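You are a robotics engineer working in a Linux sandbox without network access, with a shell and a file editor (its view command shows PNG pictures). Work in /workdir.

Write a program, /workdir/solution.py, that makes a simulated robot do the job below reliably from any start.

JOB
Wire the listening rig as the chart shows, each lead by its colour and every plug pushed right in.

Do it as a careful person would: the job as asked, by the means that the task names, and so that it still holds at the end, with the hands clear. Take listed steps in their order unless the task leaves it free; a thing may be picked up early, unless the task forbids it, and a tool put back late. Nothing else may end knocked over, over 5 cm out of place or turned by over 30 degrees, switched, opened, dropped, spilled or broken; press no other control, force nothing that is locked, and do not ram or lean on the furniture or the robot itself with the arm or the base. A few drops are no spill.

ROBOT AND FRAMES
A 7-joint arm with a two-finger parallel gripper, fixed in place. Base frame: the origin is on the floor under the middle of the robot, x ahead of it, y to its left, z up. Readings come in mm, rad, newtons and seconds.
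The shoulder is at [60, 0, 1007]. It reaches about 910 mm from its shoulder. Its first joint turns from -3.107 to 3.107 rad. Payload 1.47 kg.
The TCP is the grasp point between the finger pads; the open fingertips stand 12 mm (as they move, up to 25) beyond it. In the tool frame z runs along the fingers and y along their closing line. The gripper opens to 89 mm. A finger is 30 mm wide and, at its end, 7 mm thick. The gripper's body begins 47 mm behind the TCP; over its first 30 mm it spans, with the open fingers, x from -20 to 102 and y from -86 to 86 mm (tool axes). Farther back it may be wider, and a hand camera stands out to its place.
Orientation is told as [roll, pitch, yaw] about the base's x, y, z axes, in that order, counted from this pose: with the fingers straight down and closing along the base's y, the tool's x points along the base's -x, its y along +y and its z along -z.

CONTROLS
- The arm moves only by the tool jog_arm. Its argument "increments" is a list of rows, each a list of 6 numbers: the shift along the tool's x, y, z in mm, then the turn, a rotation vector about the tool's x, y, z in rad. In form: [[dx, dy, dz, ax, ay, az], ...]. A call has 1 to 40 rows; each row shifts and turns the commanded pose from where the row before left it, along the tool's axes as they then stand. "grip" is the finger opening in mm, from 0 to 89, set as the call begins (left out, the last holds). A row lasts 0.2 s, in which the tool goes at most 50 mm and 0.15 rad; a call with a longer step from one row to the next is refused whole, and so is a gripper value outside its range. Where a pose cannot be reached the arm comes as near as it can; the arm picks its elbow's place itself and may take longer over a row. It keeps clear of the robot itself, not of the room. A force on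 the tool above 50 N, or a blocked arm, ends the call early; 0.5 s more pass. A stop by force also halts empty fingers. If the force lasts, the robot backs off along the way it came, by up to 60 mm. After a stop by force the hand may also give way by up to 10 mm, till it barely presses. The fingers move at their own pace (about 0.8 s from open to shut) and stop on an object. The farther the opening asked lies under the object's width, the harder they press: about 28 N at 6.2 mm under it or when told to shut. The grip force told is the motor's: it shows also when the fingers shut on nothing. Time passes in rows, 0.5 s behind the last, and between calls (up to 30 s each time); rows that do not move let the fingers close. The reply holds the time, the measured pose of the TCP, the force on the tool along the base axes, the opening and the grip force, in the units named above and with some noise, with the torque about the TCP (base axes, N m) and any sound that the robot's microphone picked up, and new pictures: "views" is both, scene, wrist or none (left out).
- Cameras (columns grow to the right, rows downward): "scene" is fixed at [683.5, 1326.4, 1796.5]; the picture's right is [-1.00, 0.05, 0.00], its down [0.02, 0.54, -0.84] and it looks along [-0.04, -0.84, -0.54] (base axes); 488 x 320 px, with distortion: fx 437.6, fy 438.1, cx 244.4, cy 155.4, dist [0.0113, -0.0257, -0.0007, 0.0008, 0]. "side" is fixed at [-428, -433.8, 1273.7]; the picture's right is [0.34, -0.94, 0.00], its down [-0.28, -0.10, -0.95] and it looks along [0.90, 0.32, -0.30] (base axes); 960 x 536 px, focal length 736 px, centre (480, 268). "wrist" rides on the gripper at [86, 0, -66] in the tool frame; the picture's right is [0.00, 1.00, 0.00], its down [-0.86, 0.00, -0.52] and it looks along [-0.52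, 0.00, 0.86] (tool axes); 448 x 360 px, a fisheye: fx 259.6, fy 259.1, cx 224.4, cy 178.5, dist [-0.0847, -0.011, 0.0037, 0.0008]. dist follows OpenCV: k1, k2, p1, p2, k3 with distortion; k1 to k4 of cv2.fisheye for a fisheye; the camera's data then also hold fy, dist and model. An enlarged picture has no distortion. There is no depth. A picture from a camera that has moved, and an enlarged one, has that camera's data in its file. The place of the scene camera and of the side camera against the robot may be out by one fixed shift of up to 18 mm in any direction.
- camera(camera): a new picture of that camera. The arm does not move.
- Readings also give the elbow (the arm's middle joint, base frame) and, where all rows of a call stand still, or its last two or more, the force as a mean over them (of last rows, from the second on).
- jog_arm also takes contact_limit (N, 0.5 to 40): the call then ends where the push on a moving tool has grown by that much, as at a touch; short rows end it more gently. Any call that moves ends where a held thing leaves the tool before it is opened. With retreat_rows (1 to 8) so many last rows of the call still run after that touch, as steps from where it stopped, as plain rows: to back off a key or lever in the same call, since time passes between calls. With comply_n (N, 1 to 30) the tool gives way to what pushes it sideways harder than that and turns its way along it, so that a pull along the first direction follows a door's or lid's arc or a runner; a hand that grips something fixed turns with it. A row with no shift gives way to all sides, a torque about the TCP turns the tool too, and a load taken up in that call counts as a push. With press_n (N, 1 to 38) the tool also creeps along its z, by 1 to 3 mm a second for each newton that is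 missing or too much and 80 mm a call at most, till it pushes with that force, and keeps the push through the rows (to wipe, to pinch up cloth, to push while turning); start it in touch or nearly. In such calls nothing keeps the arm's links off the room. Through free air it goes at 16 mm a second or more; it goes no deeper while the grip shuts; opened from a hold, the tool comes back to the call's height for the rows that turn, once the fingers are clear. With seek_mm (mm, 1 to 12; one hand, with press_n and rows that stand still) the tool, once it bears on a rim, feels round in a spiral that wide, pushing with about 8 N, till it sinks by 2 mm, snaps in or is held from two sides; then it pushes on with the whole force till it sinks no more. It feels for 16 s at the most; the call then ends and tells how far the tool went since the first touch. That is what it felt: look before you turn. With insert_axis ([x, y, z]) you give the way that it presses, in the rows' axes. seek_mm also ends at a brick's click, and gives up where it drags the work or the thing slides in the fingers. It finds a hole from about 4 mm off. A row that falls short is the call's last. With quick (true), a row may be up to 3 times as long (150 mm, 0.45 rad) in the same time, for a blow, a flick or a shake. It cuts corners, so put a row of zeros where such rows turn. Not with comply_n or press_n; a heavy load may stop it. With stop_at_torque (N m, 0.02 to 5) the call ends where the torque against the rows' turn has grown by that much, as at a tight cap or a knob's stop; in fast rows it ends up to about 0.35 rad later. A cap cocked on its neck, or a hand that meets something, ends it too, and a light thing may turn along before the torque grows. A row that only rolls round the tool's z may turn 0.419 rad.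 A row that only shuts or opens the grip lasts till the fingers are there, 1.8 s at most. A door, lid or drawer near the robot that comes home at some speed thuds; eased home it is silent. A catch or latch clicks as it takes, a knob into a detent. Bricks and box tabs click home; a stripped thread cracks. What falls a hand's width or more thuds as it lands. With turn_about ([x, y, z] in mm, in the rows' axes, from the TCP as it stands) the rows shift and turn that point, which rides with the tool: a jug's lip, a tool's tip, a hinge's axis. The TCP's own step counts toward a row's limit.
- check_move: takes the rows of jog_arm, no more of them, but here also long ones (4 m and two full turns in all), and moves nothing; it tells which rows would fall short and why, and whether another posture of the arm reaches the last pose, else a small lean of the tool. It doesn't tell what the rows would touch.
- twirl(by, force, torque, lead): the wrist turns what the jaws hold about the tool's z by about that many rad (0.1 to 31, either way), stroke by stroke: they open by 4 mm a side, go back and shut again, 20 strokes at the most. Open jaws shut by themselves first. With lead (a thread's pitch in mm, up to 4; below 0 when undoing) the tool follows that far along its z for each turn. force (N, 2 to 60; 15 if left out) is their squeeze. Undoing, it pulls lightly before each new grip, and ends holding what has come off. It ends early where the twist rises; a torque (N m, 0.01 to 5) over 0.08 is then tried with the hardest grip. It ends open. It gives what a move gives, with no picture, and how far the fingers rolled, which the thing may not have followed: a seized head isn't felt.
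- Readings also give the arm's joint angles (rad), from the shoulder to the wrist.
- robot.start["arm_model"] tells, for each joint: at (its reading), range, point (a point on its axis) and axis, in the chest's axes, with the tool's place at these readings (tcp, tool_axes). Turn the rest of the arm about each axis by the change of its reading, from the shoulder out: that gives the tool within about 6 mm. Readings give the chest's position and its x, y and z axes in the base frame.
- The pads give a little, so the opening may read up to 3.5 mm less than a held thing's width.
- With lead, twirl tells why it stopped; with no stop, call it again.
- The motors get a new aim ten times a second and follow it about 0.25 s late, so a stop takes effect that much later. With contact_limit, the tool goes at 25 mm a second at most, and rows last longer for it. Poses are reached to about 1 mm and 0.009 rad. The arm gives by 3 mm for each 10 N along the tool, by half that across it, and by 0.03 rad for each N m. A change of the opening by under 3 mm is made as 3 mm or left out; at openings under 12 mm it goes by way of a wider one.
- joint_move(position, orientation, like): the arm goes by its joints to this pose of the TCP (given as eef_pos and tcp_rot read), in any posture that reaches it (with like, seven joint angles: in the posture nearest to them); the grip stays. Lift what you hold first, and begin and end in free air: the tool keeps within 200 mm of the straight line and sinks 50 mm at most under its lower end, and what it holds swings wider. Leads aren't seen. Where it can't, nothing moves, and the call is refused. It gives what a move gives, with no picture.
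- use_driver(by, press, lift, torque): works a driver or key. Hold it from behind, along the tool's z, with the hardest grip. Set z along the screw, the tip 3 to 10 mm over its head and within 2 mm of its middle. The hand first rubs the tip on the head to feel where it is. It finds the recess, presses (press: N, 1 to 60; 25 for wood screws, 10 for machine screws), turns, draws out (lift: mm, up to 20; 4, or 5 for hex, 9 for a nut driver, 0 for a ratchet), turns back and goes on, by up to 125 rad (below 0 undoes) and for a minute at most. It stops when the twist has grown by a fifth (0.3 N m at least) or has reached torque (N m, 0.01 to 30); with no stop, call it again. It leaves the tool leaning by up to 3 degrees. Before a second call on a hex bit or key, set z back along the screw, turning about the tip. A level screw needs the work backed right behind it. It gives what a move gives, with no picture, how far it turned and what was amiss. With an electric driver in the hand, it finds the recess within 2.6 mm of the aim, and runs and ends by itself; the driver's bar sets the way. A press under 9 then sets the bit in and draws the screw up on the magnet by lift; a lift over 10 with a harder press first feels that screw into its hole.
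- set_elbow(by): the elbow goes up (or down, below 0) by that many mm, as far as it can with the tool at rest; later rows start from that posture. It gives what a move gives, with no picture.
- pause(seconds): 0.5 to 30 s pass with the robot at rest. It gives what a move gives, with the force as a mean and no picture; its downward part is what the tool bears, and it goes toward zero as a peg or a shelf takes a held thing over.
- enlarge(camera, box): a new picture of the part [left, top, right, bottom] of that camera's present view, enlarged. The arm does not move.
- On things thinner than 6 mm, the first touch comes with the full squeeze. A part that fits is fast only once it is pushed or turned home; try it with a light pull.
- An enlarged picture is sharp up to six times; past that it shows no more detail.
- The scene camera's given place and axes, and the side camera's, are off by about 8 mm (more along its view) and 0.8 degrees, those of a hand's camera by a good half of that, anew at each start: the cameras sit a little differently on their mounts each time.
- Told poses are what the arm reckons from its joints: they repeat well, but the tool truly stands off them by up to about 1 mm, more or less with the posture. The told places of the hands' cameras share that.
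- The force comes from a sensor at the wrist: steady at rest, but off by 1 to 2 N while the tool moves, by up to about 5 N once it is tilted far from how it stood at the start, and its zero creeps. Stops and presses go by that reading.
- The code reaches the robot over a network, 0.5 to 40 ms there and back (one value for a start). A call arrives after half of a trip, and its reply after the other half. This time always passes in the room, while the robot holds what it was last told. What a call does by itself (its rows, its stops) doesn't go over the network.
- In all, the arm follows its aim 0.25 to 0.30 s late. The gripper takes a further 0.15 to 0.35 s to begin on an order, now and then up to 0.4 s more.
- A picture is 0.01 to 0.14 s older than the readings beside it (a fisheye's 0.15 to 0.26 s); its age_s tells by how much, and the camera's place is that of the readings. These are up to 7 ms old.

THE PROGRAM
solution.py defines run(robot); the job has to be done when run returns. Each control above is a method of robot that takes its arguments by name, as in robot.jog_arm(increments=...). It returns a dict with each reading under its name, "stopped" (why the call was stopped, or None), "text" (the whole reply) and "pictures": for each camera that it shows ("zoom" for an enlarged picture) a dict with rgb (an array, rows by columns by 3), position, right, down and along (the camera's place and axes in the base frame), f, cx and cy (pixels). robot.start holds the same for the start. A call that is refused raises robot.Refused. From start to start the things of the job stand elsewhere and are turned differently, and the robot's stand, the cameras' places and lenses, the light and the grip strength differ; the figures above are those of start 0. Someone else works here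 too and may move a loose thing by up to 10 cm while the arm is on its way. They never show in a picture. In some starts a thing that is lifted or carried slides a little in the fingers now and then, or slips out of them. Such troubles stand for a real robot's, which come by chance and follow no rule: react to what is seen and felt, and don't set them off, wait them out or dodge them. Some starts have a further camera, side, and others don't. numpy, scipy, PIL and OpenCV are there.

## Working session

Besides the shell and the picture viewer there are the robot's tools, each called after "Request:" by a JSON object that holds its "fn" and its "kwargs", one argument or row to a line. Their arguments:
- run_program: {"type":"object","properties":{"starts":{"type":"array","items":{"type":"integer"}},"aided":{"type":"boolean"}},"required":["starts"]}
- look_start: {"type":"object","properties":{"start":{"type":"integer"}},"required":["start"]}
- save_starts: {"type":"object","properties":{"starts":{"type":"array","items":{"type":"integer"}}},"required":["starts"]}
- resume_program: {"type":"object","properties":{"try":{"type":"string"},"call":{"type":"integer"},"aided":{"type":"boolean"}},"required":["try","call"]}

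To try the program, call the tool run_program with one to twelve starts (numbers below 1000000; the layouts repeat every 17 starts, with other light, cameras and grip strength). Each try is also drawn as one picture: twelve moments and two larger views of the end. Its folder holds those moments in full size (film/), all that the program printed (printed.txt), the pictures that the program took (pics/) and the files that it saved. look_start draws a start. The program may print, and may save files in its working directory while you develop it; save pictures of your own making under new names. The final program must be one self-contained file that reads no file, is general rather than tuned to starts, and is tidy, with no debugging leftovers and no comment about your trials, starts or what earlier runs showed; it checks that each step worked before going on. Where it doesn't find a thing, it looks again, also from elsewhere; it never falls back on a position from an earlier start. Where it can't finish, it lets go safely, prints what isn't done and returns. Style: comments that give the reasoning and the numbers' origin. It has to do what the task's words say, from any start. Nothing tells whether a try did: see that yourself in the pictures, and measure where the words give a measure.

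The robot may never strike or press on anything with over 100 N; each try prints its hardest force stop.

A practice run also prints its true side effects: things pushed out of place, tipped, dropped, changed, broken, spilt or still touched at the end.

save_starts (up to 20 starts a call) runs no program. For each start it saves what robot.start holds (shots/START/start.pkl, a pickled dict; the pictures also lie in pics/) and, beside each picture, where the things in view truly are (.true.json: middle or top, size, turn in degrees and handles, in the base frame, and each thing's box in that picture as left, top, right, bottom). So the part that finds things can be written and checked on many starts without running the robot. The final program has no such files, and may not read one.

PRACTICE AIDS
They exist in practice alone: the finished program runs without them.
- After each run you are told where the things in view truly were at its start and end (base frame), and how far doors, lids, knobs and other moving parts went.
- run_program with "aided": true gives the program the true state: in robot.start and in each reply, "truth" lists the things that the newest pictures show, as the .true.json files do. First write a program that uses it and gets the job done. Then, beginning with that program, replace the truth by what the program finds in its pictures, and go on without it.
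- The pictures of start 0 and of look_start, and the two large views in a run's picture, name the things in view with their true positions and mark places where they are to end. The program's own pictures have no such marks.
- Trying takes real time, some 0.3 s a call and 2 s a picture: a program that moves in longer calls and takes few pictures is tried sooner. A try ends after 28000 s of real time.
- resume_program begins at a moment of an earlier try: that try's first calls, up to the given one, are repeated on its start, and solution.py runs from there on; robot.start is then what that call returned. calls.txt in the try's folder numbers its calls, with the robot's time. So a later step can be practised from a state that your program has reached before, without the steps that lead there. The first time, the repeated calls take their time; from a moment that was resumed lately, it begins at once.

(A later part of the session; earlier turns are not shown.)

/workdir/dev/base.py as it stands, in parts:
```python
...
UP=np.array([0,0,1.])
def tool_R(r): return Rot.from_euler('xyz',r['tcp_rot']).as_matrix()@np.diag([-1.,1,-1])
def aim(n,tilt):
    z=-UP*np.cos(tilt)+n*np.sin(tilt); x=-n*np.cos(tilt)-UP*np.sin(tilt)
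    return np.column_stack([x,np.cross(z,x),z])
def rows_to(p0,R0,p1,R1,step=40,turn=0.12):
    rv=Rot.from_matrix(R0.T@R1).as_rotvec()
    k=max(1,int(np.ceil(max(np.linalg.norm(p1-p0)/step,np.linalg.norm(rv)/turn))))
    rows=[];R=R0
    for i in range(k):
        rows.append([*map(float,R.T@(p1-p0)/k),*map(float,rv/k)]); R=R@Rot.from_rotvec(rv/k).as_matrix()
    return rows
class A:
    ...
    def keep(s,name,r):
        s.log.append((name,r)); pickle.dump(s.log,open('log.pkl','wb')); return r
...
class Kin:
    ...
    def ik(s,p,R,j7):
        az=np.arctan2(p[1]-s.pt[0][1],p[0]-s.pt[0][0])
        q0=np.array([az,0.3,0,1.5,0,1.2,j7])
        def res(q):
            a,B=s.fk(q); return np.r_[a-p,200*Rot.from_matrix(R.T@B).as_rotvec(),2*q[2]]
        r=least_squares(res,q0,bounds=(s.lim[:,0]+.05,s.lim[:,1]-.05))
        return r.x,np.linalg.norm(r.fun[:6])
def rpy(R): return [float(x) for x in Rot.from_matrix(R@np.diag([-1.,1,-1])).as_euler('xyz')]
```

View /workdir/v/a.png

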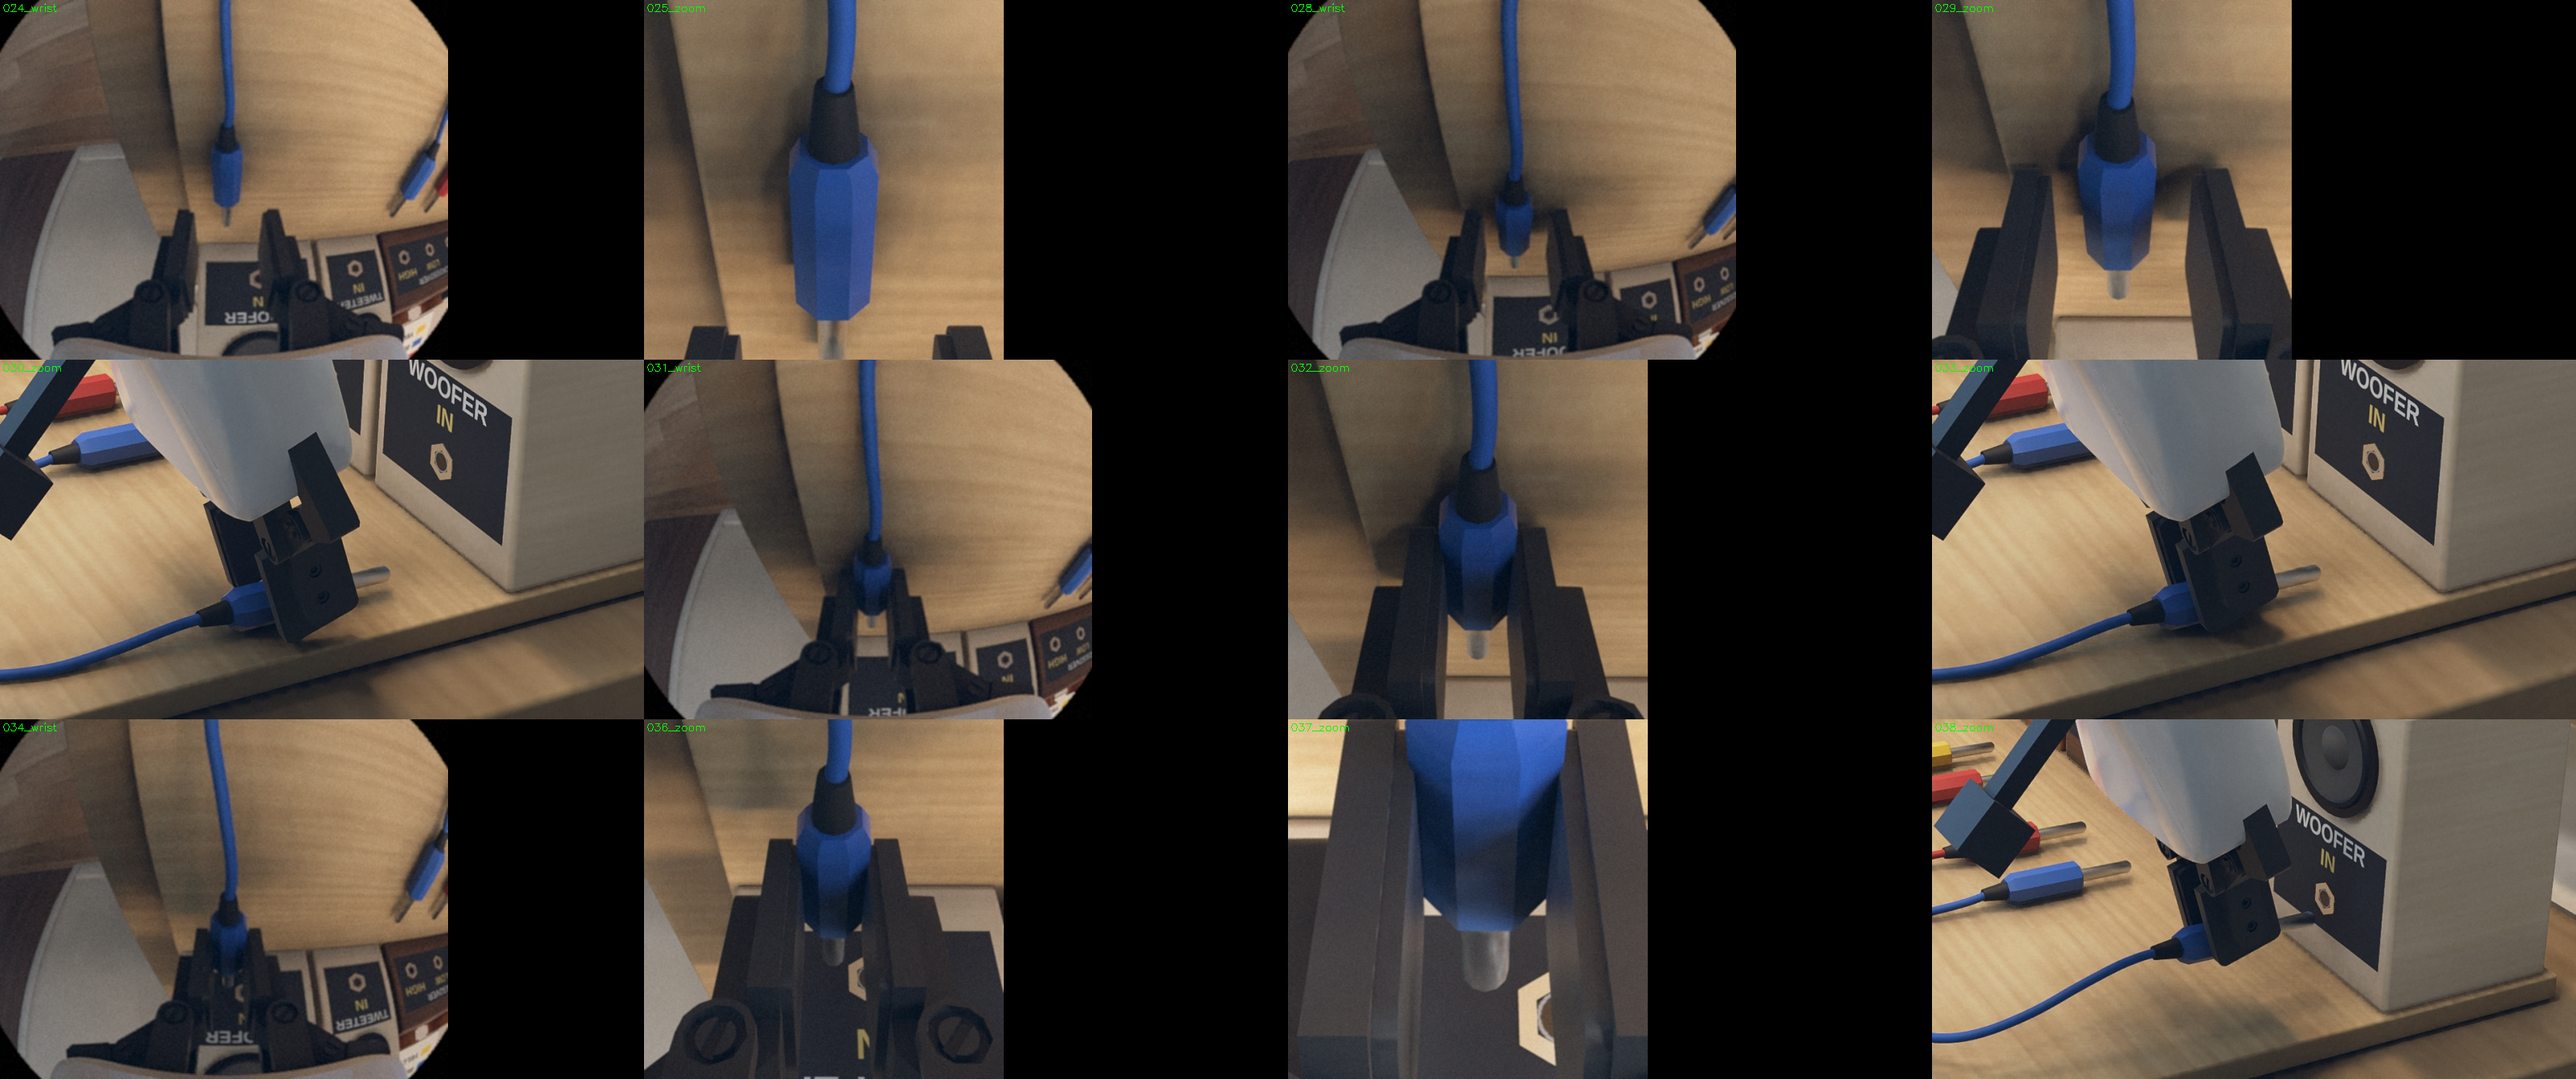

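```bash
cd /workdir; cat > dev/cam.py <<'EOF'
import numpy as np, cv2
from scipy.spatial.transform import Rotation as Rot
def axes(p): return np.column_stack([p['right'],p['down'],p['along']])
def project(p,X):
    c=(np.asarray(X,float)-p['position'])@axes(p)
    x,y,z=c[...,0],c[...,1],c[...,2]
    if p.get('model')=='fisheye':
        r=np.hypot(x,y)+1e-12; t=np.arctan2(r,z); k=p['dist']
        s=t*(1+k[0]*t**2+k[1]*t**4+k[2]*t**6+k[3]*t**8)/r; x,y=x*s,y*s
    else:
        x,y=x/z,y/z
    return np.stack([p['f']*x+p['cx'],p.get('fy',p['f'])*y+p['cy']],-1)
def rectify(p,o,a,b,ra,rb,res):
    A,B=np.meshgrid(np.arange(ra[0],ra[1],res),np.arange(rb[0],rb[1],res))
    uv=project(p,o+A[...,None]*a+B[...,None]*b).astype(np.float32)
    return cv2.remap(p['rgb'],uv[...,0],uv[...,1],cv2.INTER_LINEAR)
def pic(r): return list(r['pictures'].values())[0]
EOF
cat > dev/g1.py <<'EOF'
import sys; sys.path.insert(0,'dev')
from base import *; from cam import *
L=pickle.load(open('runs/004_start1/log.pkl','rb'))
o=np.array([483,-206,754.]); yaw=np.radians(-135.7); u=np.array([np.cos(yaw),np.sin(yaw),0]); n=np.array([-u[1],u[0],0])
ims=[]
for i,(nm,r) in enumerate(L[:17]):
    p=pic(r); print(i,nm,p['rgb'].shape,p['f'],p['cx'],p['cy'])
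    if i in (0,1,2,4,6,8,10,12,14,16): ims.append(rectify(p,o+n*88,u,-UP,(-440,50),(-90,5),0.5))
cv2.imwrite('v/a.png',np.vstack([np.hstack(ims[i:i+2]) for i in range(0,10,2)])[...,::-1])
EOF
python3 dev/g1.py
```

```text
0 over (360, 448, 3) 259.6 224.4 178.5
1 low (360, 448, 3) 259.6 224.4 178.5
2 z (448, 448, 3) 419.9 224.9 56.0
3 low (360, 448, 3) 259.6 224.4 178.5
4 z (448, 448, 3) 419.9 224.9 56.0
5 low (360, 448, 3) 259.6 224.4 178.5
6 z (448, 448, 3) 419.9 224.9 56.0
7 low (360, 448, 3) 259.6 224.4 178.5
8 z (448, 448, 3) 419.9 224.9 56.0
9 low (360, 448, 3) 259.6 224.4 178.5
10 z (448, 448, 3) 419.9 224.9 56.0
11 rot (360, 448, 3) 259.6 224.4 178.5
12 z (448, 448, 3) 449.6 224.7 99.3
13 rot (360, 448, 3) 259.6 224.4 178.5
14 z (448, 448, 3) 449.6 224.7 99.3
15 rot (360, 448, 3) 259.6 224.4 178.5
16 z (448, 448, 3) 449.6 224.7 99.3
```

View /workdir/v/a.png

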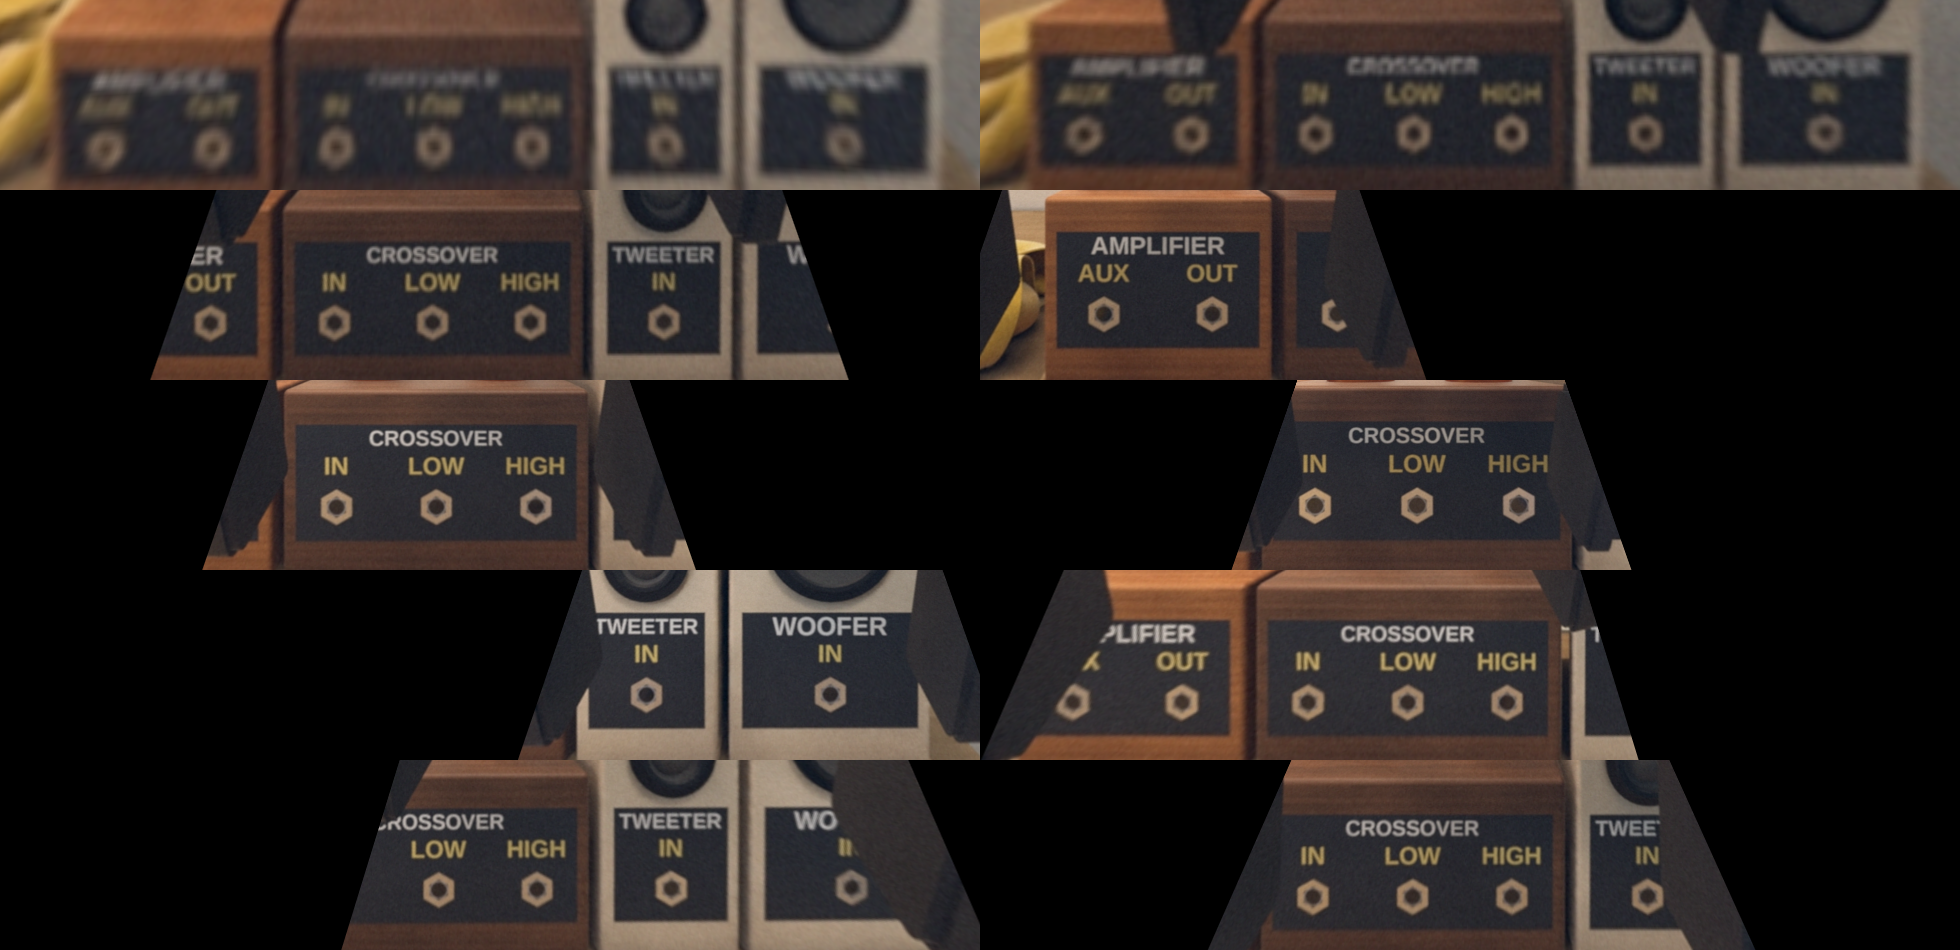

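```bash
cd /workdir; cat >> dev/cam.py <<'EOF'
def nut_template(res,flats=15.6,hole=4.3,half=11,blur=0.5):
    k=int(round(half/res)); s=4
    g=(np.arange((2*k+1)*s)-((2*k+1)*s-1)/2)*res/s
    A,B=np.meshgrid(g,g)
    hexa=np.maximum(abs(A),abs(A)/2+abs(B)*.866)<flats/2
    t=(hexa&(np.hypot(A,B)>hole)).astype(np.float32)
    t=cv2.resize(t,(2*k+1,2*k+1),interpolation=cv2.INTER_AREA)
    return cv2.GaussianBlur(t,(0,0),blur/res)
def find_nut(p,X,u,reach=10,res=0.25):
    UP=np.array([0,0,1.]); T=nut_template(res); h=reach+11
    im=rectify(p,X,u,-UP,(-h,h+res/2),(-h,h+res/2),res).astype(np.float32).mean(2)
    m=cv2.matchTemplate(im,T,cv2.TM_CCOEFF_NORMED); j,i=np.unravel_index(m.argmax(),m.shape)
    if not(0<i<m.shape[1]-1 and 0<j<m.shape[0]-1): return None,0
    pk=lambda a,b,c:0.5*(a-c)/(a-2*b+c)
    di,dj=pk(*m[j,i-1:i+2]),pk(*m[j-1:j+2,i])
    return X+u*((i+di)*res-reach)-UP*((j+dj)*res-reach),m[j,i]
def remount(p,Rt,m):
    q=dict(p); q['position']=p['position']+Rt@m[:3]
    A=Rt@Rot.from_rotvec(m[3:]).as_matrix()@Rt.T@axes(p)
    q['right'],q['down'],q['along']=A.T; return q
EOF
cat > dev/g2.py <<'EOF'
import sys; sys.path.insert(0,'dev')
from base import *; from cam import *
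np.set_printoptions(precision=2,suppress=True,linewidth=200)
L=pickle.load(open('runs/004_start1/log.pkl','rb'))
o=np.array([483,-206,754.]); yaw=np.radians(-135.7); u=np.array([np.cos(yaw),np.sin(yaw),0]); n=np.array([-u[1],u[0],0])
U=np.array([-380,-326,-272,-223,-174,-107,-18.])
U=np.array([-382,-330,-272,-222,-173,-107,-16.])
obs=[]
for i,(nm,r) in enumerate(L[:17]):
    if 'tcp_rot' in r: Rt=tool_R(r)
    p=pic(r)
    for k in range(7):
        X,s=find_nut(p,o+n*88+u*U[k]+UP*26,u)
        if s>0.8: obs.append((i,k,p,Rt,project(p,X),s))
print(len(obs))
def res(x):
    u=np.array([np.cos(x[6]),np.sin(x[6]),0]);n=np.array([-u[1],u[0],0])
    out=[]
    for i,k,p,Rt,uv,s in obs:
        X=o+n*x[7]+UP*x[8]+u*x[9+k]; q=remount(p,Rt,x[:6])
        out+=list((project(q,X)-uv)/p['f']*np.linalg.norm(X-p['position']))
    return np.array(out)
r=least_squares(res,np.r_[np.zeros(6),yaw,88,26,U],x_scale='jac')
x=r.x; print('mount',x[:3],np.degrees(x[3:6]),'yaw',np.degrees(x[6]),'n,z',x[7:9],'U',x[9:],np.diff(x[9:]),'rms',r.fun.std())
print('sd',np.sqrt(np.diag(np.linalg.inv(r.jac.T@r.jac)))*0.3)
e=r.fun.reshape(-1,2)
for i in range(17):
    ii=[j for j,ob in enumerate(obs) if ob[0]==i]
    if ii: print(i,[obs[j][1] for j in ii],np.round([obs[j][5] for j in ii],2),e[ii].mean(0),e[ii].std(0))
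np.save('dev/m1.npy',x)
for i,(nm,r) in enumerate(L):
    if 'tcp_rot' in r and r['pictures']:
        p=pic(r); Rt=tool_R(r); print(Rt.T@(p['position']-r['eef_pos']),np.degrees(Rot.from_matrix(Rt.T@axes(p)).as_rotvec()))
        if i>8: break
EOF
python3 dev/g2.py
```

```text
73
mount [-2.5  -1.77  0.3 ] [0.06 0.37 0.27] yaw -135.7793219710076 n,z [74.16 33.5 ] U [-372.81 -322.77 -264.69 -218.64 -172.65 -109.63  -24.9 ] [50.05 58.08 46.05 45.98 63.02 84.73] rms 0.3505940811306113
sd [0.29 0.28 0.42 0.   0.   0.   0.   0.29 0.45 0.3  0.28 0.27 0.26 0.26 0.27 0.3 ]
0 [1, 2, 3, 4, 5, 6] [0.83 0.84 0.86 0.85 0.82 0.8 ] [0.17 0.26] [0.08 0.1 ]
1 [0, 1, 2, 3, 4, 5, 6] [0.9  0.92 0.93 0.93 0.93 0.92 0.89] [-0.02  0.18] [0.08 0.04]
2 [1, 2, 3, 4, 5] [0.98 0.98 0.98 0.98 0.98] [-0.64 -0.33] [0.09 0.02]
3 [0, 1] [0.98 0.98] [ 0.28 -0.27] [0.02 0.07]
4 [0, 1] [0.99 0.99] [-0.13 -0.71] [0.04 0.03]
5 [0, 2, 3, 4, 6] [0.94 0.98 0.98 0.98 0.93] [-0.2   0.96] [0.13 0.07]
6 [2, 3, 4] [0.99 0.99 0.99] [-0.49  0.54] [0.09 0.01]
7 [1, 2, 3, 4, 5, 6] [0.96 0.97 0.98 0.97 0.97 0.92] [0.12 0.12] [0.11 0.02]
8 [2, 3, 4] [0.98 0.98 0.98] [-0.13 -0.22] [0.03 0.01]
9 [5, 6] [0.98 0.98] [ 0.05 -0.24] [0.07 0.03]
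10 [6] [0.99] [-0.28 -0.63] [0. 0.]
11 [1, 2, 3, 4, 5, 6] [0.91 0.94 0.95 0.96 0.96 0.94] [0.36 0.05] [0.22 0.05]
12 [1, 2, 3, 4] [0.98 0.99 0.98 0.99] [-0.04 -0.47] [0.02 0.05]
13 [0, 1, 2, 3, 4, 5, 6] [0.93 0.96 0.96 0.96 0.95 0.93 0.88] [ 0.33 -0.01] [0.09 0.05]
14 [3, 4, 5, 6] [0.98 0.98 0.98 0.97] [-0.14 -0.55] [0.07 0.04]
15 [0, 2, 3, 4, 5, 6] [0.89 0.93 0.95 0.95 0.93 0.91] [0.32 0.2 ] [0.06 0.06]
16 [2, 3, 4, 5] [0.99 0.99 0.99 0.98] [-0.15 -0.3 ] [0.03 0.01]
[ 86.34   0.74 -66.1 ] [-24.34 -24.35  87.58]
[ 86.28   0.67 -66.08] [-24.35 -24.34  87.62]
[ 86.57   0.8  -66.17] [-24.36 -24.35  87.55]
[ 86.52   0.57 -66.05] [-24.36 -24.4   87.55]
[ 86.64   0.5  -65.88] [-24.3  -24.45  87.55]
[ 86.48   0.35 -66.27] [-24.41 -24.35  87.54]
```

```bash
cd /workdir; cat >> dev/g2.py <<'EOF'
def res2(y):
    x=y[:16]
    u=np.array([np.cos(x[6]),np.sin(x[6]),0]);n=np.array([-u[1],u[0],0])
    out=[]
    for i,k,p,Rt,uv,s in obs:
        X=o+n*x[7]+UP*x[8]+u*x[9+k]; q=remount(p,Rt,x[:6])
        d=y[16:18] if 'model' in p else np.array([-.5,-.5])
        out+=list((project(q,X)+d-uv)/p['f']*np.linalg.norm(X-p['position']))
    return np.array(out)
r=least_squares(res2,np.r_[x,0,0],x_scale='jac')
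x=r.x; print('mount',x[:3],np.degrees(x[3:6]),'yaw',np.degrees(x[6]),'n,z',x[7:9],'U',x[9:16],np.diff(x[9:16]),x[16:],'rms',r.fun.std())
e=r.fun.reshape(-1,2)
for i in range(17):
    ii=[j for j,ob in enumerate(obs) if ob[0]==i]
    if ii: print(i,e[ii].mean(0),e[ii].std(0))
for i in range(1,17,2): print(pic(L[i][1])['position']-pic(L[i+1][1])['position'], np.degrees(Rot.from_matrix(axes(pic(L[i][1])).T@axes(pic(L[i+1][1]))).as_rotvec()))
EOF
python3 dev/g2.py | tail -26
```

```text
mount [-2.37 -1.45  0.05] [0.21 0.48 0.31] yaw -135.7086928982391 n,z [74.46 33.62] U [-373.09 -322.89 -264.82 -218.76 -172.74 -109.72  -24.99] [50.2  58.07 46.06 46.03 63.01 84.74] [-0.71 -0.73] rms 0.2654834714996076
0 [0.05 0.08] [0.06 0.07]
1 [-0.17 -0.01] [0.08 0.07]
2 [-0.28  0.04] [0.03 0.01]
3 [ 0.16 -0.48] [0.04 0.06]
4 [ 0.11 -0.52] [0.05 0.01]
5 [-0.36  0.75] [0.07 0.14]
6 [-0.33  0.8 ] [0.09 0.05]
7 [-0.03 -0.05] [0.09 0.08]
8 [-0.02 -0.01] [0.04 0.04]
9 [-0.19 -0.3 ] [0.15 0.02]
10 [-0.11 -0.33] [0. 0.]
11 [ 0.21 -0.08] [0.15 0.06]
12 [ 0.24 -0.1 ] [0.05 0.01]
13 [ 0.15 -0.22] [0.11 0.11]
14 [ 0.19 -0.24] [0.08 0.05]
15 [ 0.09 -0.05] [0.05 0.08]
16 [0.09 0.05] [0.04 0.05]
[0. 0. 0.] [0. 0. 0.]
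[0. 0. 0.] [ 0. -0. -0.]
[0.  0.1 0. ] [ 0. -0. -0.]
[0. 0. 0.] [-0.  0.  0.]
[0. 0. 0.] [-0. -0.  0.]
[0. 0. 0.] [-0. -0.  0.]
[0. 0. 0.] [ 0.  0. -0.]
[0. 0. 0.] [-0.  0.  0.]
```

```bash
cd /workdir; cat > dev/g3.py <<'EOF'
import sys; sys.path.insert(0,'dev')
from base import *; from cam import *
np.set_printoptions(precision=2,suppress=True,linewidth=200)
L=pickle.load(open('runs/004_start1/log.pkl','rb'))
m=np.r_[-2.37,-1.45,0.05,np.radians([0.21,0.48,0.31])]
o=np.array([483,-206,754.]); yaw=np.radians(-135.71); u=np.array([np.cos(yaw),np.sin(yaw),0]); n=np.array([-u[1],u[0],0])
P=[]
for i,(nm,r) in enumerate(L):
    if 'tcp_rot' in r: Rt=tool_R(r); pos=np.array(r['eef_pos'])
    if not r['pictures']: P.append(None); continue
    p=dict(pic(r)); 
    if nm!='side': p=remount(p,Rt,m)
    p['cx']-=.5;p['cy']-=.5; p['Rt']=Rt;p['tcp']=pos; P.append(p)
    if i>16: print(i,nm,p['f'],p['cx'],p['cy'])
pickle.dump(P,open('dev/P1.pkl','wb'))
def draw(p,c,s=2):
    im=cv2.resize(p['rgb'],None,fx=s,fy=s,interpolation=cv2.INTER_CUBIC)
    def ring(t,r,k=8,col=(0,255,0)):
        a=(np.arange(k)+.5)*2*np.pi/k; X=c+n*t+r*(np.cos(a)[:,None]*u+np.sin(a)[:,None]*UP)
        cv2.polylines(im,[np.round(((project(p,X)+.5)*s-.5)*16).astype(np.int32)],True,col,1,cv2.LINE_AA,4)
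    R=7.5/np.cos(np.pi/8)
    ring(13,R);ring(-21,R);ring(-25,R*.75);ring(-35,3.2,16);ring(35,2,16);ring(33,3.1,16)
    return im
c=o+UP*7.5
cv2.imwrite('v/a.png',np.hstack([draw(P[19],c),draw(P[22],c)])[...,::-1])
EOF
python3 dev/g3.py
```

```text
17 f 259.6 223.9 178.0
18 pre 259.6 223.9 178.0
19 z 909.1 224.8 294.9
21 up 259.6 223.9 178.0
22 z 663.4 224.5 128.3
23 side 2819.1 58.4 -429.3
24 grip 259.6 223.9 178.0
25 z 663.4 224.5 128.3
26 side 2819.1 58.4 -429.3
27 lift 259.6 223.9 178.0
28 z 637.8 224.5 71.5
29 z 1376.5 222.5 -169.2
30 side 2466.7 60.7 -241.7
```

View /workdir/v/a.png

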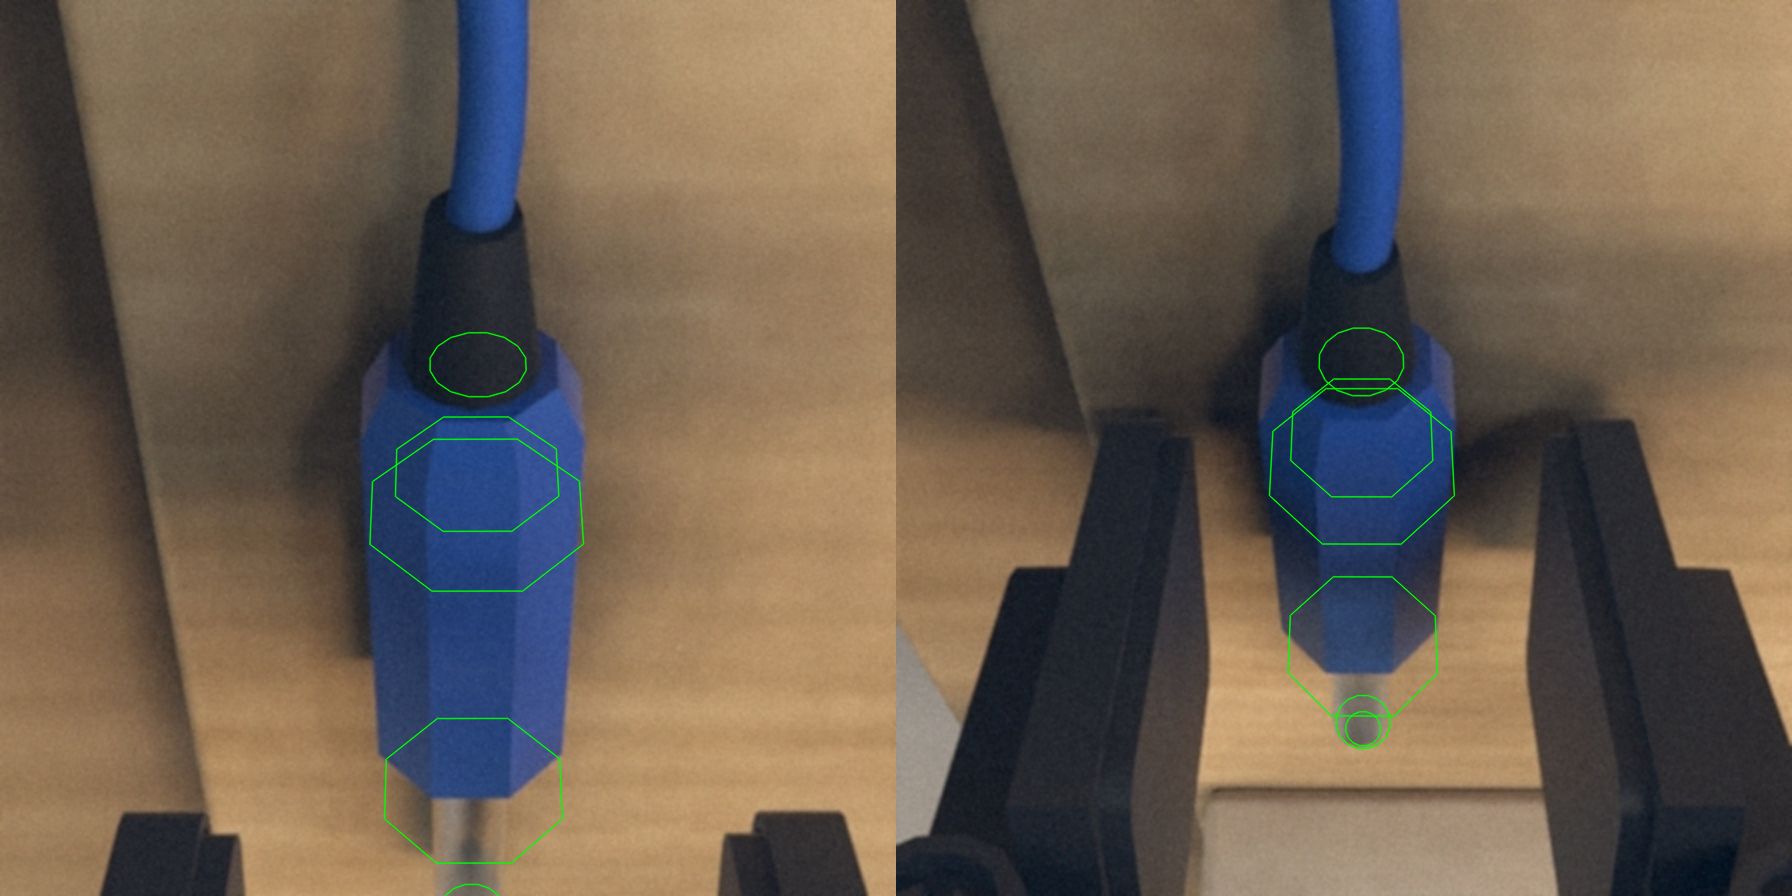

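```bash
cd /workdir; cat > dev/g4.py <<'EOF'
import sys; sys.path.insert(0,'dev')
from base import *; from cam import *
np.set_printoptions(precision=2,suppress=True,linewidth=200)
P=pickle.load(open('dev/P1.pkl','rb'))
o=np.array([483,-206,754.]); yaw=np.radians(-135.71); u=np.array([np.cos(yaw),np.sin(yaw),0]); n=np.array([-u[1],u[0],0])
def ray(p,x,y): 
    x=(x+.5)/2-.5;y=(y+.5)/2-.5
    d=axes(p)@np.array([(x-p['cx'])/p['f'],(y-p['cy'])/p['f'],1]); return p['position'],d/np.linalg.norm(d)
def tri(*rs):
    A=sum(np.eye(3)-np.outer(d,d) for c,d in rs); b=sum((np.eye(3)-np.outer(d,d))@c for c,d in rs); X=np.linalg.solve(A,b)-o; return np.array([X@u,X@n,X[2]])
def hit(r,h):
    c,d=r; X=c+d*(754+h-c[2])/d[2]-o; return np.array([X@u,X@n,X[2]])
a,b=P[19],P[22]
print('front top',tri(ray(a,472,797),ray(b,1360-896,673)),hit(ray(a,472,797),15),hit(ray(b,464,673),15))
print('front side top',hit(ray(a,379,754),10.6),hit(ray(a,563,754),10.6))
print('rear side top',hit(ray(a,362,440),10.6),hit(ray(a,584,440),10.6),'bot',hit(ray(a,362,378),4.4),hit(ray(a,582,378),4.4))
print('rear top',hit(ray(a,426,480),15),hit(ray(a,520,480),15))
for h in (13,13.5,14): print('chamfer top',h,hit(ray(a,436,421),h),hit(ray(a,511,421),h))
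print('relief',hit(ray(a,425,212),7.5),hit(ray(a,523,212),7.5),hit(ray(a,404,365),7.5),hit(ray(a,541,365),7.5))
print('cable',hit(ray(a,458,40),6),hit(ray(a,528,40),6))
print('pin',hit(ray(a,434,830),7.5),hit(ray(a,504,830),7.5), hit(ray(b,466,747),9))
# finger corners in the tool frame: assume the near edge is x=+15
for nm,(x,y) in dict(Lo=(1102-896,423),Li=(1164-896,423),Lp=(1192-896,437),Rp=(1548-896,436),Ri=(1577-896,421),Ro=(1633-896,421),Lstep=(1012-896,570),Rstep=(1730-896,570),Lfar=(1209-896,665),Rfar=(1528-896,665)).items():
    c,d=ray(b,x,y); c=b['Rt'].T@(c-b['tcp']); d=b['Rt'].T@d
    xx=-15 if 'far' in nm else 15
    print(nm,c+d*(xx-c[0])/d[0])
EOF
python3 dev/g4.py
```

```text
front top [ 0.18  4.32 14.47] [ 0.18  3.57 15.  ] [ 0.18  3.13 15.  ]
front side top [ 7.63  3.84 10.6 ] [-7.18  3.88 10.6 ]
rear side top [  7.63 -31.09  10.6 ] [ -7.04 -31.05  10.6 ] bot [  7.83 -30.99   4.4 ] [ -7.21 -30.95   4.4 ]
rear top [  3.35 -31.76  15.  ] [ -2.68 -31.75  15.  ]
chamfer top 13 [  2.69 -35.06  13.  ] [ -2.08 -35.04  13.  ]
chamfer top 13.5 [  2.68 -35.53  13.5 ] [ -2.05 -35.51  13.5 ]
chamfer top 14 [  2.68 -36.    14.  ] [ -2.03 -35.99  14.  ]
relief [  3.28 -47.19   7.5 ] [ -2.66 -47.17   7.5 ] [  4.82 -34.91   7.5 ] [ -4.17 -34.88   7.5 ]
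cable [  1.28 -57.97   6.  ] [ -2.69 -57.96   6.  ]
pin [ 3.37 19.35  7.5 ] [-2.79 19.36  7.5 ] [ 0.07 36.76  9.  ]
Lo [ 15.   -22.27  23.18]
Li [ 15.   -17.01  23.16]
Lp [ 15.   -14.45  21.26]
Rp [15.   15.2  21.29]
Ri [15.   17.91 23.31]
Ro [15.   22.63 23.3 ]
Lstep [ 15.   -26.04   5.7 ]
Rstep [15.   26.47  5.59]
Lfar [-15.   -15.02  24.03]
Rfar [-15.    15.78  23.99]
```

```bash
cd /workdir; cat dev/base.py dev/cam.py > solution.py; cat >> solution.py <<'EOF'
def run(robot):
    np.set_printoptions(precision=2,suppress=True,linewidth=200)
    a=A(robot); k=Kin(robot.start)
    o=np.array([483,-206,753.6]); yaw=np.radians(-135.71); u=np.array([np.cos(yaw),np.sin(yaw),0]); n=np.array([-u[1],u[0],0])
    P=lambda a_,b,c:o+u*a_+n*b+UP*c
    R=aim(n,np.radians(18))
    p=P(0,-21,150); q,e=k.ik(p,R,-2.3)
    a.last=robot.joint_move(position=list(map(float,p)),orientation=rpy(R),like=list(map(float,q)))
    c=[p,R]
    def go(p,R=R,step=40,still=0,**kw):
        r=robot.jog_arm(increments=rows_to(c[0],c[1],p,R,step)+[[0]*6]*still,**kw); c[:]=p,R
        d=np.array(r['eef_pos'])-o; e=np.array(r['eef_pos'])-p; F=np.array(r.get('mean force',r['contact_force']))
        print(r['time'],np.array([d@u,d@n,d[2]]),'err',np.array([e@u,e@n,e[2]]),np.degrees(Rot.from_matrix(R.T@tool_R(r)).as_rotvec()),'F',np.array([F@u,F@n,F[2]]),r['grip_width'],r['grip_force'],[l for l in r['text'].split('\n') if l.split(':')[0] not in r])
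        return r
    for i in range(3): go(p,still=1)
    for i in range(5): p=p+u*0.3; go(p,still=1)
    for i in range(5): p=p-UP*0.3; go(p,still=1)
    for i in range(3): p=p-UP*10; go(p,still=0);go(p,still=0)
    go(P(0,-21,60),grip=30); go(P(0,-21,30.5),step=10); go(c[0],still=4,grip=0)
    go(P(0,-21,56.5),step=15); go(P(-25,10,56.5),step=15,still=2)
    Z=lambda *b:a.keep('z',robot.enlarge(camera='wrist',box=list(b)))
    Z(187,210,262,285); a.keep('side',robot.enlarge(camera='side',box=[510,340,700,500]))
    for i in range(1,24):
        r=go(P(-25,16+1.5*i,56.5),still=2)
        if i in(4,12): Z(187,210,262,285)
        if abs(np.array(r['contact_force'])@n)>35: break
    Z(187,210,262,285); a.keep('side',robot.enlarge(camera='side',box=[510,340,700,500]))
EOF
```

```text
(no output)
```

Request:
{"fn": "run_program", "kwargs": {
  "starts": [1],
  "aided": true
}}

```text
start 1: the program ran to its end; ended at 56 s after 54 calls; force stops 0; side effects: rig blue b is still touched; picture: runs/005_start1/film.png
truly, at the start (base frame, mm): red lead middle [575.0, 17.0, 757.0]; red plug middle [669.0, -24.0, 761.0], turned -136.0 degrees; red plug middle [615.0, -77.0, 761.0], turned -136.0 degrees; blue lead middle [453.0, -79.0, 757.0]; blue plug middle [579.0, -112.0, 761.0], turned -136.0 degrees; blue plug middle [483.0, -206.0, 761.0], turned -136.0 degrees; yellow lead middle [661.0, 101.0, 757.0]; yellow plug middle [754.0, 59.0, 761.0], turned -136.0 degrees; yellow plug middle [701.0, 7.0, 761.0], turned -136.0 degrees; listening rig middle [620.0, -75.0, 817.0], turned -136.0 degrees
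truly, at the end (base frame, mm): red lead middle [575.0, 17.0, 757.0]; red plug middle [669.0, -24.0, 761.0], turned -136.0 degrees; red plug middle [615.0, -77.0, 761.0], turned -136.0 degrees; blue lead middle [478.0, -101.0, 765.0]; blue plug middle [580.0, -111.0, 762.0], turned -137.0 degrees; blue plug middle [544.0, -233.0, 788.0], turned -136.0 degrees; yellow lead middle [661.0, 101.0, 757.0]; yellow plug middle [754.0, 59.0, 761.0], turned -136.0 degrees; yellow plug middle [701.0, 7.0, 761.0], turned -136.0 degrees; listening rig middle [620.0, -75.0, 817.0], turned -136.0 degrees; wiring chart middle [820.0, -327.0, 933.0], turned -133.0 degrees
01 -0.04] F [ 0.28  0.41 -0.3 ] 14.8 23.7 []
30.7 [-25.25  17.37  56.5 ] err [-0.25 -0.13  0.  ] [ 0.16 -0.11 -0.04] F [ 0.73  0.33 -0.31] 14.8 23.9 []
31.8 [-24.48  18.44  55.9 ] err [ 0.52 -0.56 -0.6 ] [0.23 0.01 0.01] F [ 0.62  0.25 -0.17] 14.8 24.1 []
33.0 [-25.29  20.62  56.  ] err [-0.29  0.12 -0.5 ] [0.23 0.01 0.01] F [ 0.66  0.17 -0.43] 14.8 23.8 []
34.1 [-24.74  22.32  56.4 ] err [ 0.26  0.32 -0.1 ] [ 0.23 -0.22  0.01] F [ 0.51 -0.79  0.45] 14.8 24.0 []
35.2 [-24.54  23.24  56.3 ] err [ 0.46 -0.26 -0.2 ] [ 0.23 -0.11  0.01] F [0.87 0.19 0.09] 14.8 24.2 []
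36.4 [-24.99  25.22  56.5 ] err [0.01 0.22 0.  ] [ 0.23 -0.11  0.01] F [ 1.58 -0.02  0.02] 14.8 23.7 []
37.5 [-24.93  26.28  56.6 ] err [ 0.07 -0.22  0.1 ] [0.19 0.01 0.07] F [ 2.05 -0.03  0.1 ] 14.8 24.6 []
38.6 [-24.67  27.42  56.4 ] err [ 0.33 -0.58 -0.1 ] [ 0.23 -0.11  0.01] F [0.85 0.08 0.58] 14.8 23.8 []
39.8 [-25.11  28.68  56.6 ] err [-0.11 -0.82  0.1 ] [0.18 0.01 0.01] F [ 1.26 -1.05  0.68] 14.8 24.5 []
40.9 [-25.05  29.74  56.3 ] err [-0.05 -1.26 -0.2 ] [0.18 0.01 0.01] F [ 1.43 -3.81  2.28] 14.8 23.9 []
42.0 [-24.71  30.67  56.4 ] err [ 0.29 -1.83 -0.1 ] [ 0.25  0.12 -0.1 ] F [ 1.04 -3.85  1.24] 14.8 23.9 []
43.2 [-24.8   32.58  56.4 ] err [ 0.2  -1.42 -0.1 ] [ 0.25  0.01 -0.1 ] F [ 1.28 -3.02  0.55] 14.8 24.3 []
44.3 [-24.82  33.85  56.5 ] err [ 0.18 -1.65  0.  ] [ 0.25  0.07 -0.1 ] F [ 1.04 -3.16  0.52] 14.8 23.7 []
45.4 [-24.62  35.48  56.2 ] err [ 0.38 -1.52 -0.3 ] [ 0.25  0.07 -0.1 ] F [ 0.87 -3.04  0.68] 14.8 24.0 []
46.6 [-24.78  36.47  56.2 ] err [ 0.22 -2.03 -0.3 ] [ 0.25  0.01 -0.1 ] F [ 1.71 -5.4   2.69] 14.8 23.6 []
47.7 [-24.93  37.31  56.2 ] err [ 0.07 -2.69 -0.3 ] [ 0.25  0.01 -0.1 ] F [ 2.02 -6.87  3.45] 14.8 23.5 []
48.8 [-24.93  37.59  56.2 ] err [ 0.07 -3.91 -0.3 ] [ 0.25  0.01 -0.1 ] F [ 2.19 -8.02  3.95] 14.8 24.0 []
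50.0 [-24.88  38.66  56.2 ] err [ 0.12 -4.34 -0.3 ] [ 0.37  0.18 -0.1 ] F [  2.49 -11.79   5.19] 14.8 23.7 []
51.1 [-24.88  38.8   56.2 ] err [ 0.12 -5.7  -0.3 ] [ 0.37  0.3  -0.1 ] F [  2.63 -13.17   5.84] 14.8 23.7 []
52.2 [-24.82  39.72  56.  ] err [ 0.18 -6.28 -0.5 ] [ 0.37  0.58 -0.1 ] F [  3.   -14.13   4.97] 14.8 23.9 []
53.4 [-24.76  40.35  55.9 ] err [ 0.24 -7.15 -0.6 ] [ 0.34  0.81 -0.21] F [  2.77 -16.17   6.08] 14.8 23.9 []
54.5 [-25.04  40.78  56.2 ] err [-0.04 -8.22 -0.3 ] [ 0.45  0.92 -0.21] F [  3.08 -17.83   7.15] 14.8 24.0 []
55.6 [-25.12  41.27  56.1 ] err [-0.12 -9.23 -0.4 ] [ 0.51  1.1  -0.21] F [  3.87 -19.75   8.51] 14.8 24.2 []
```

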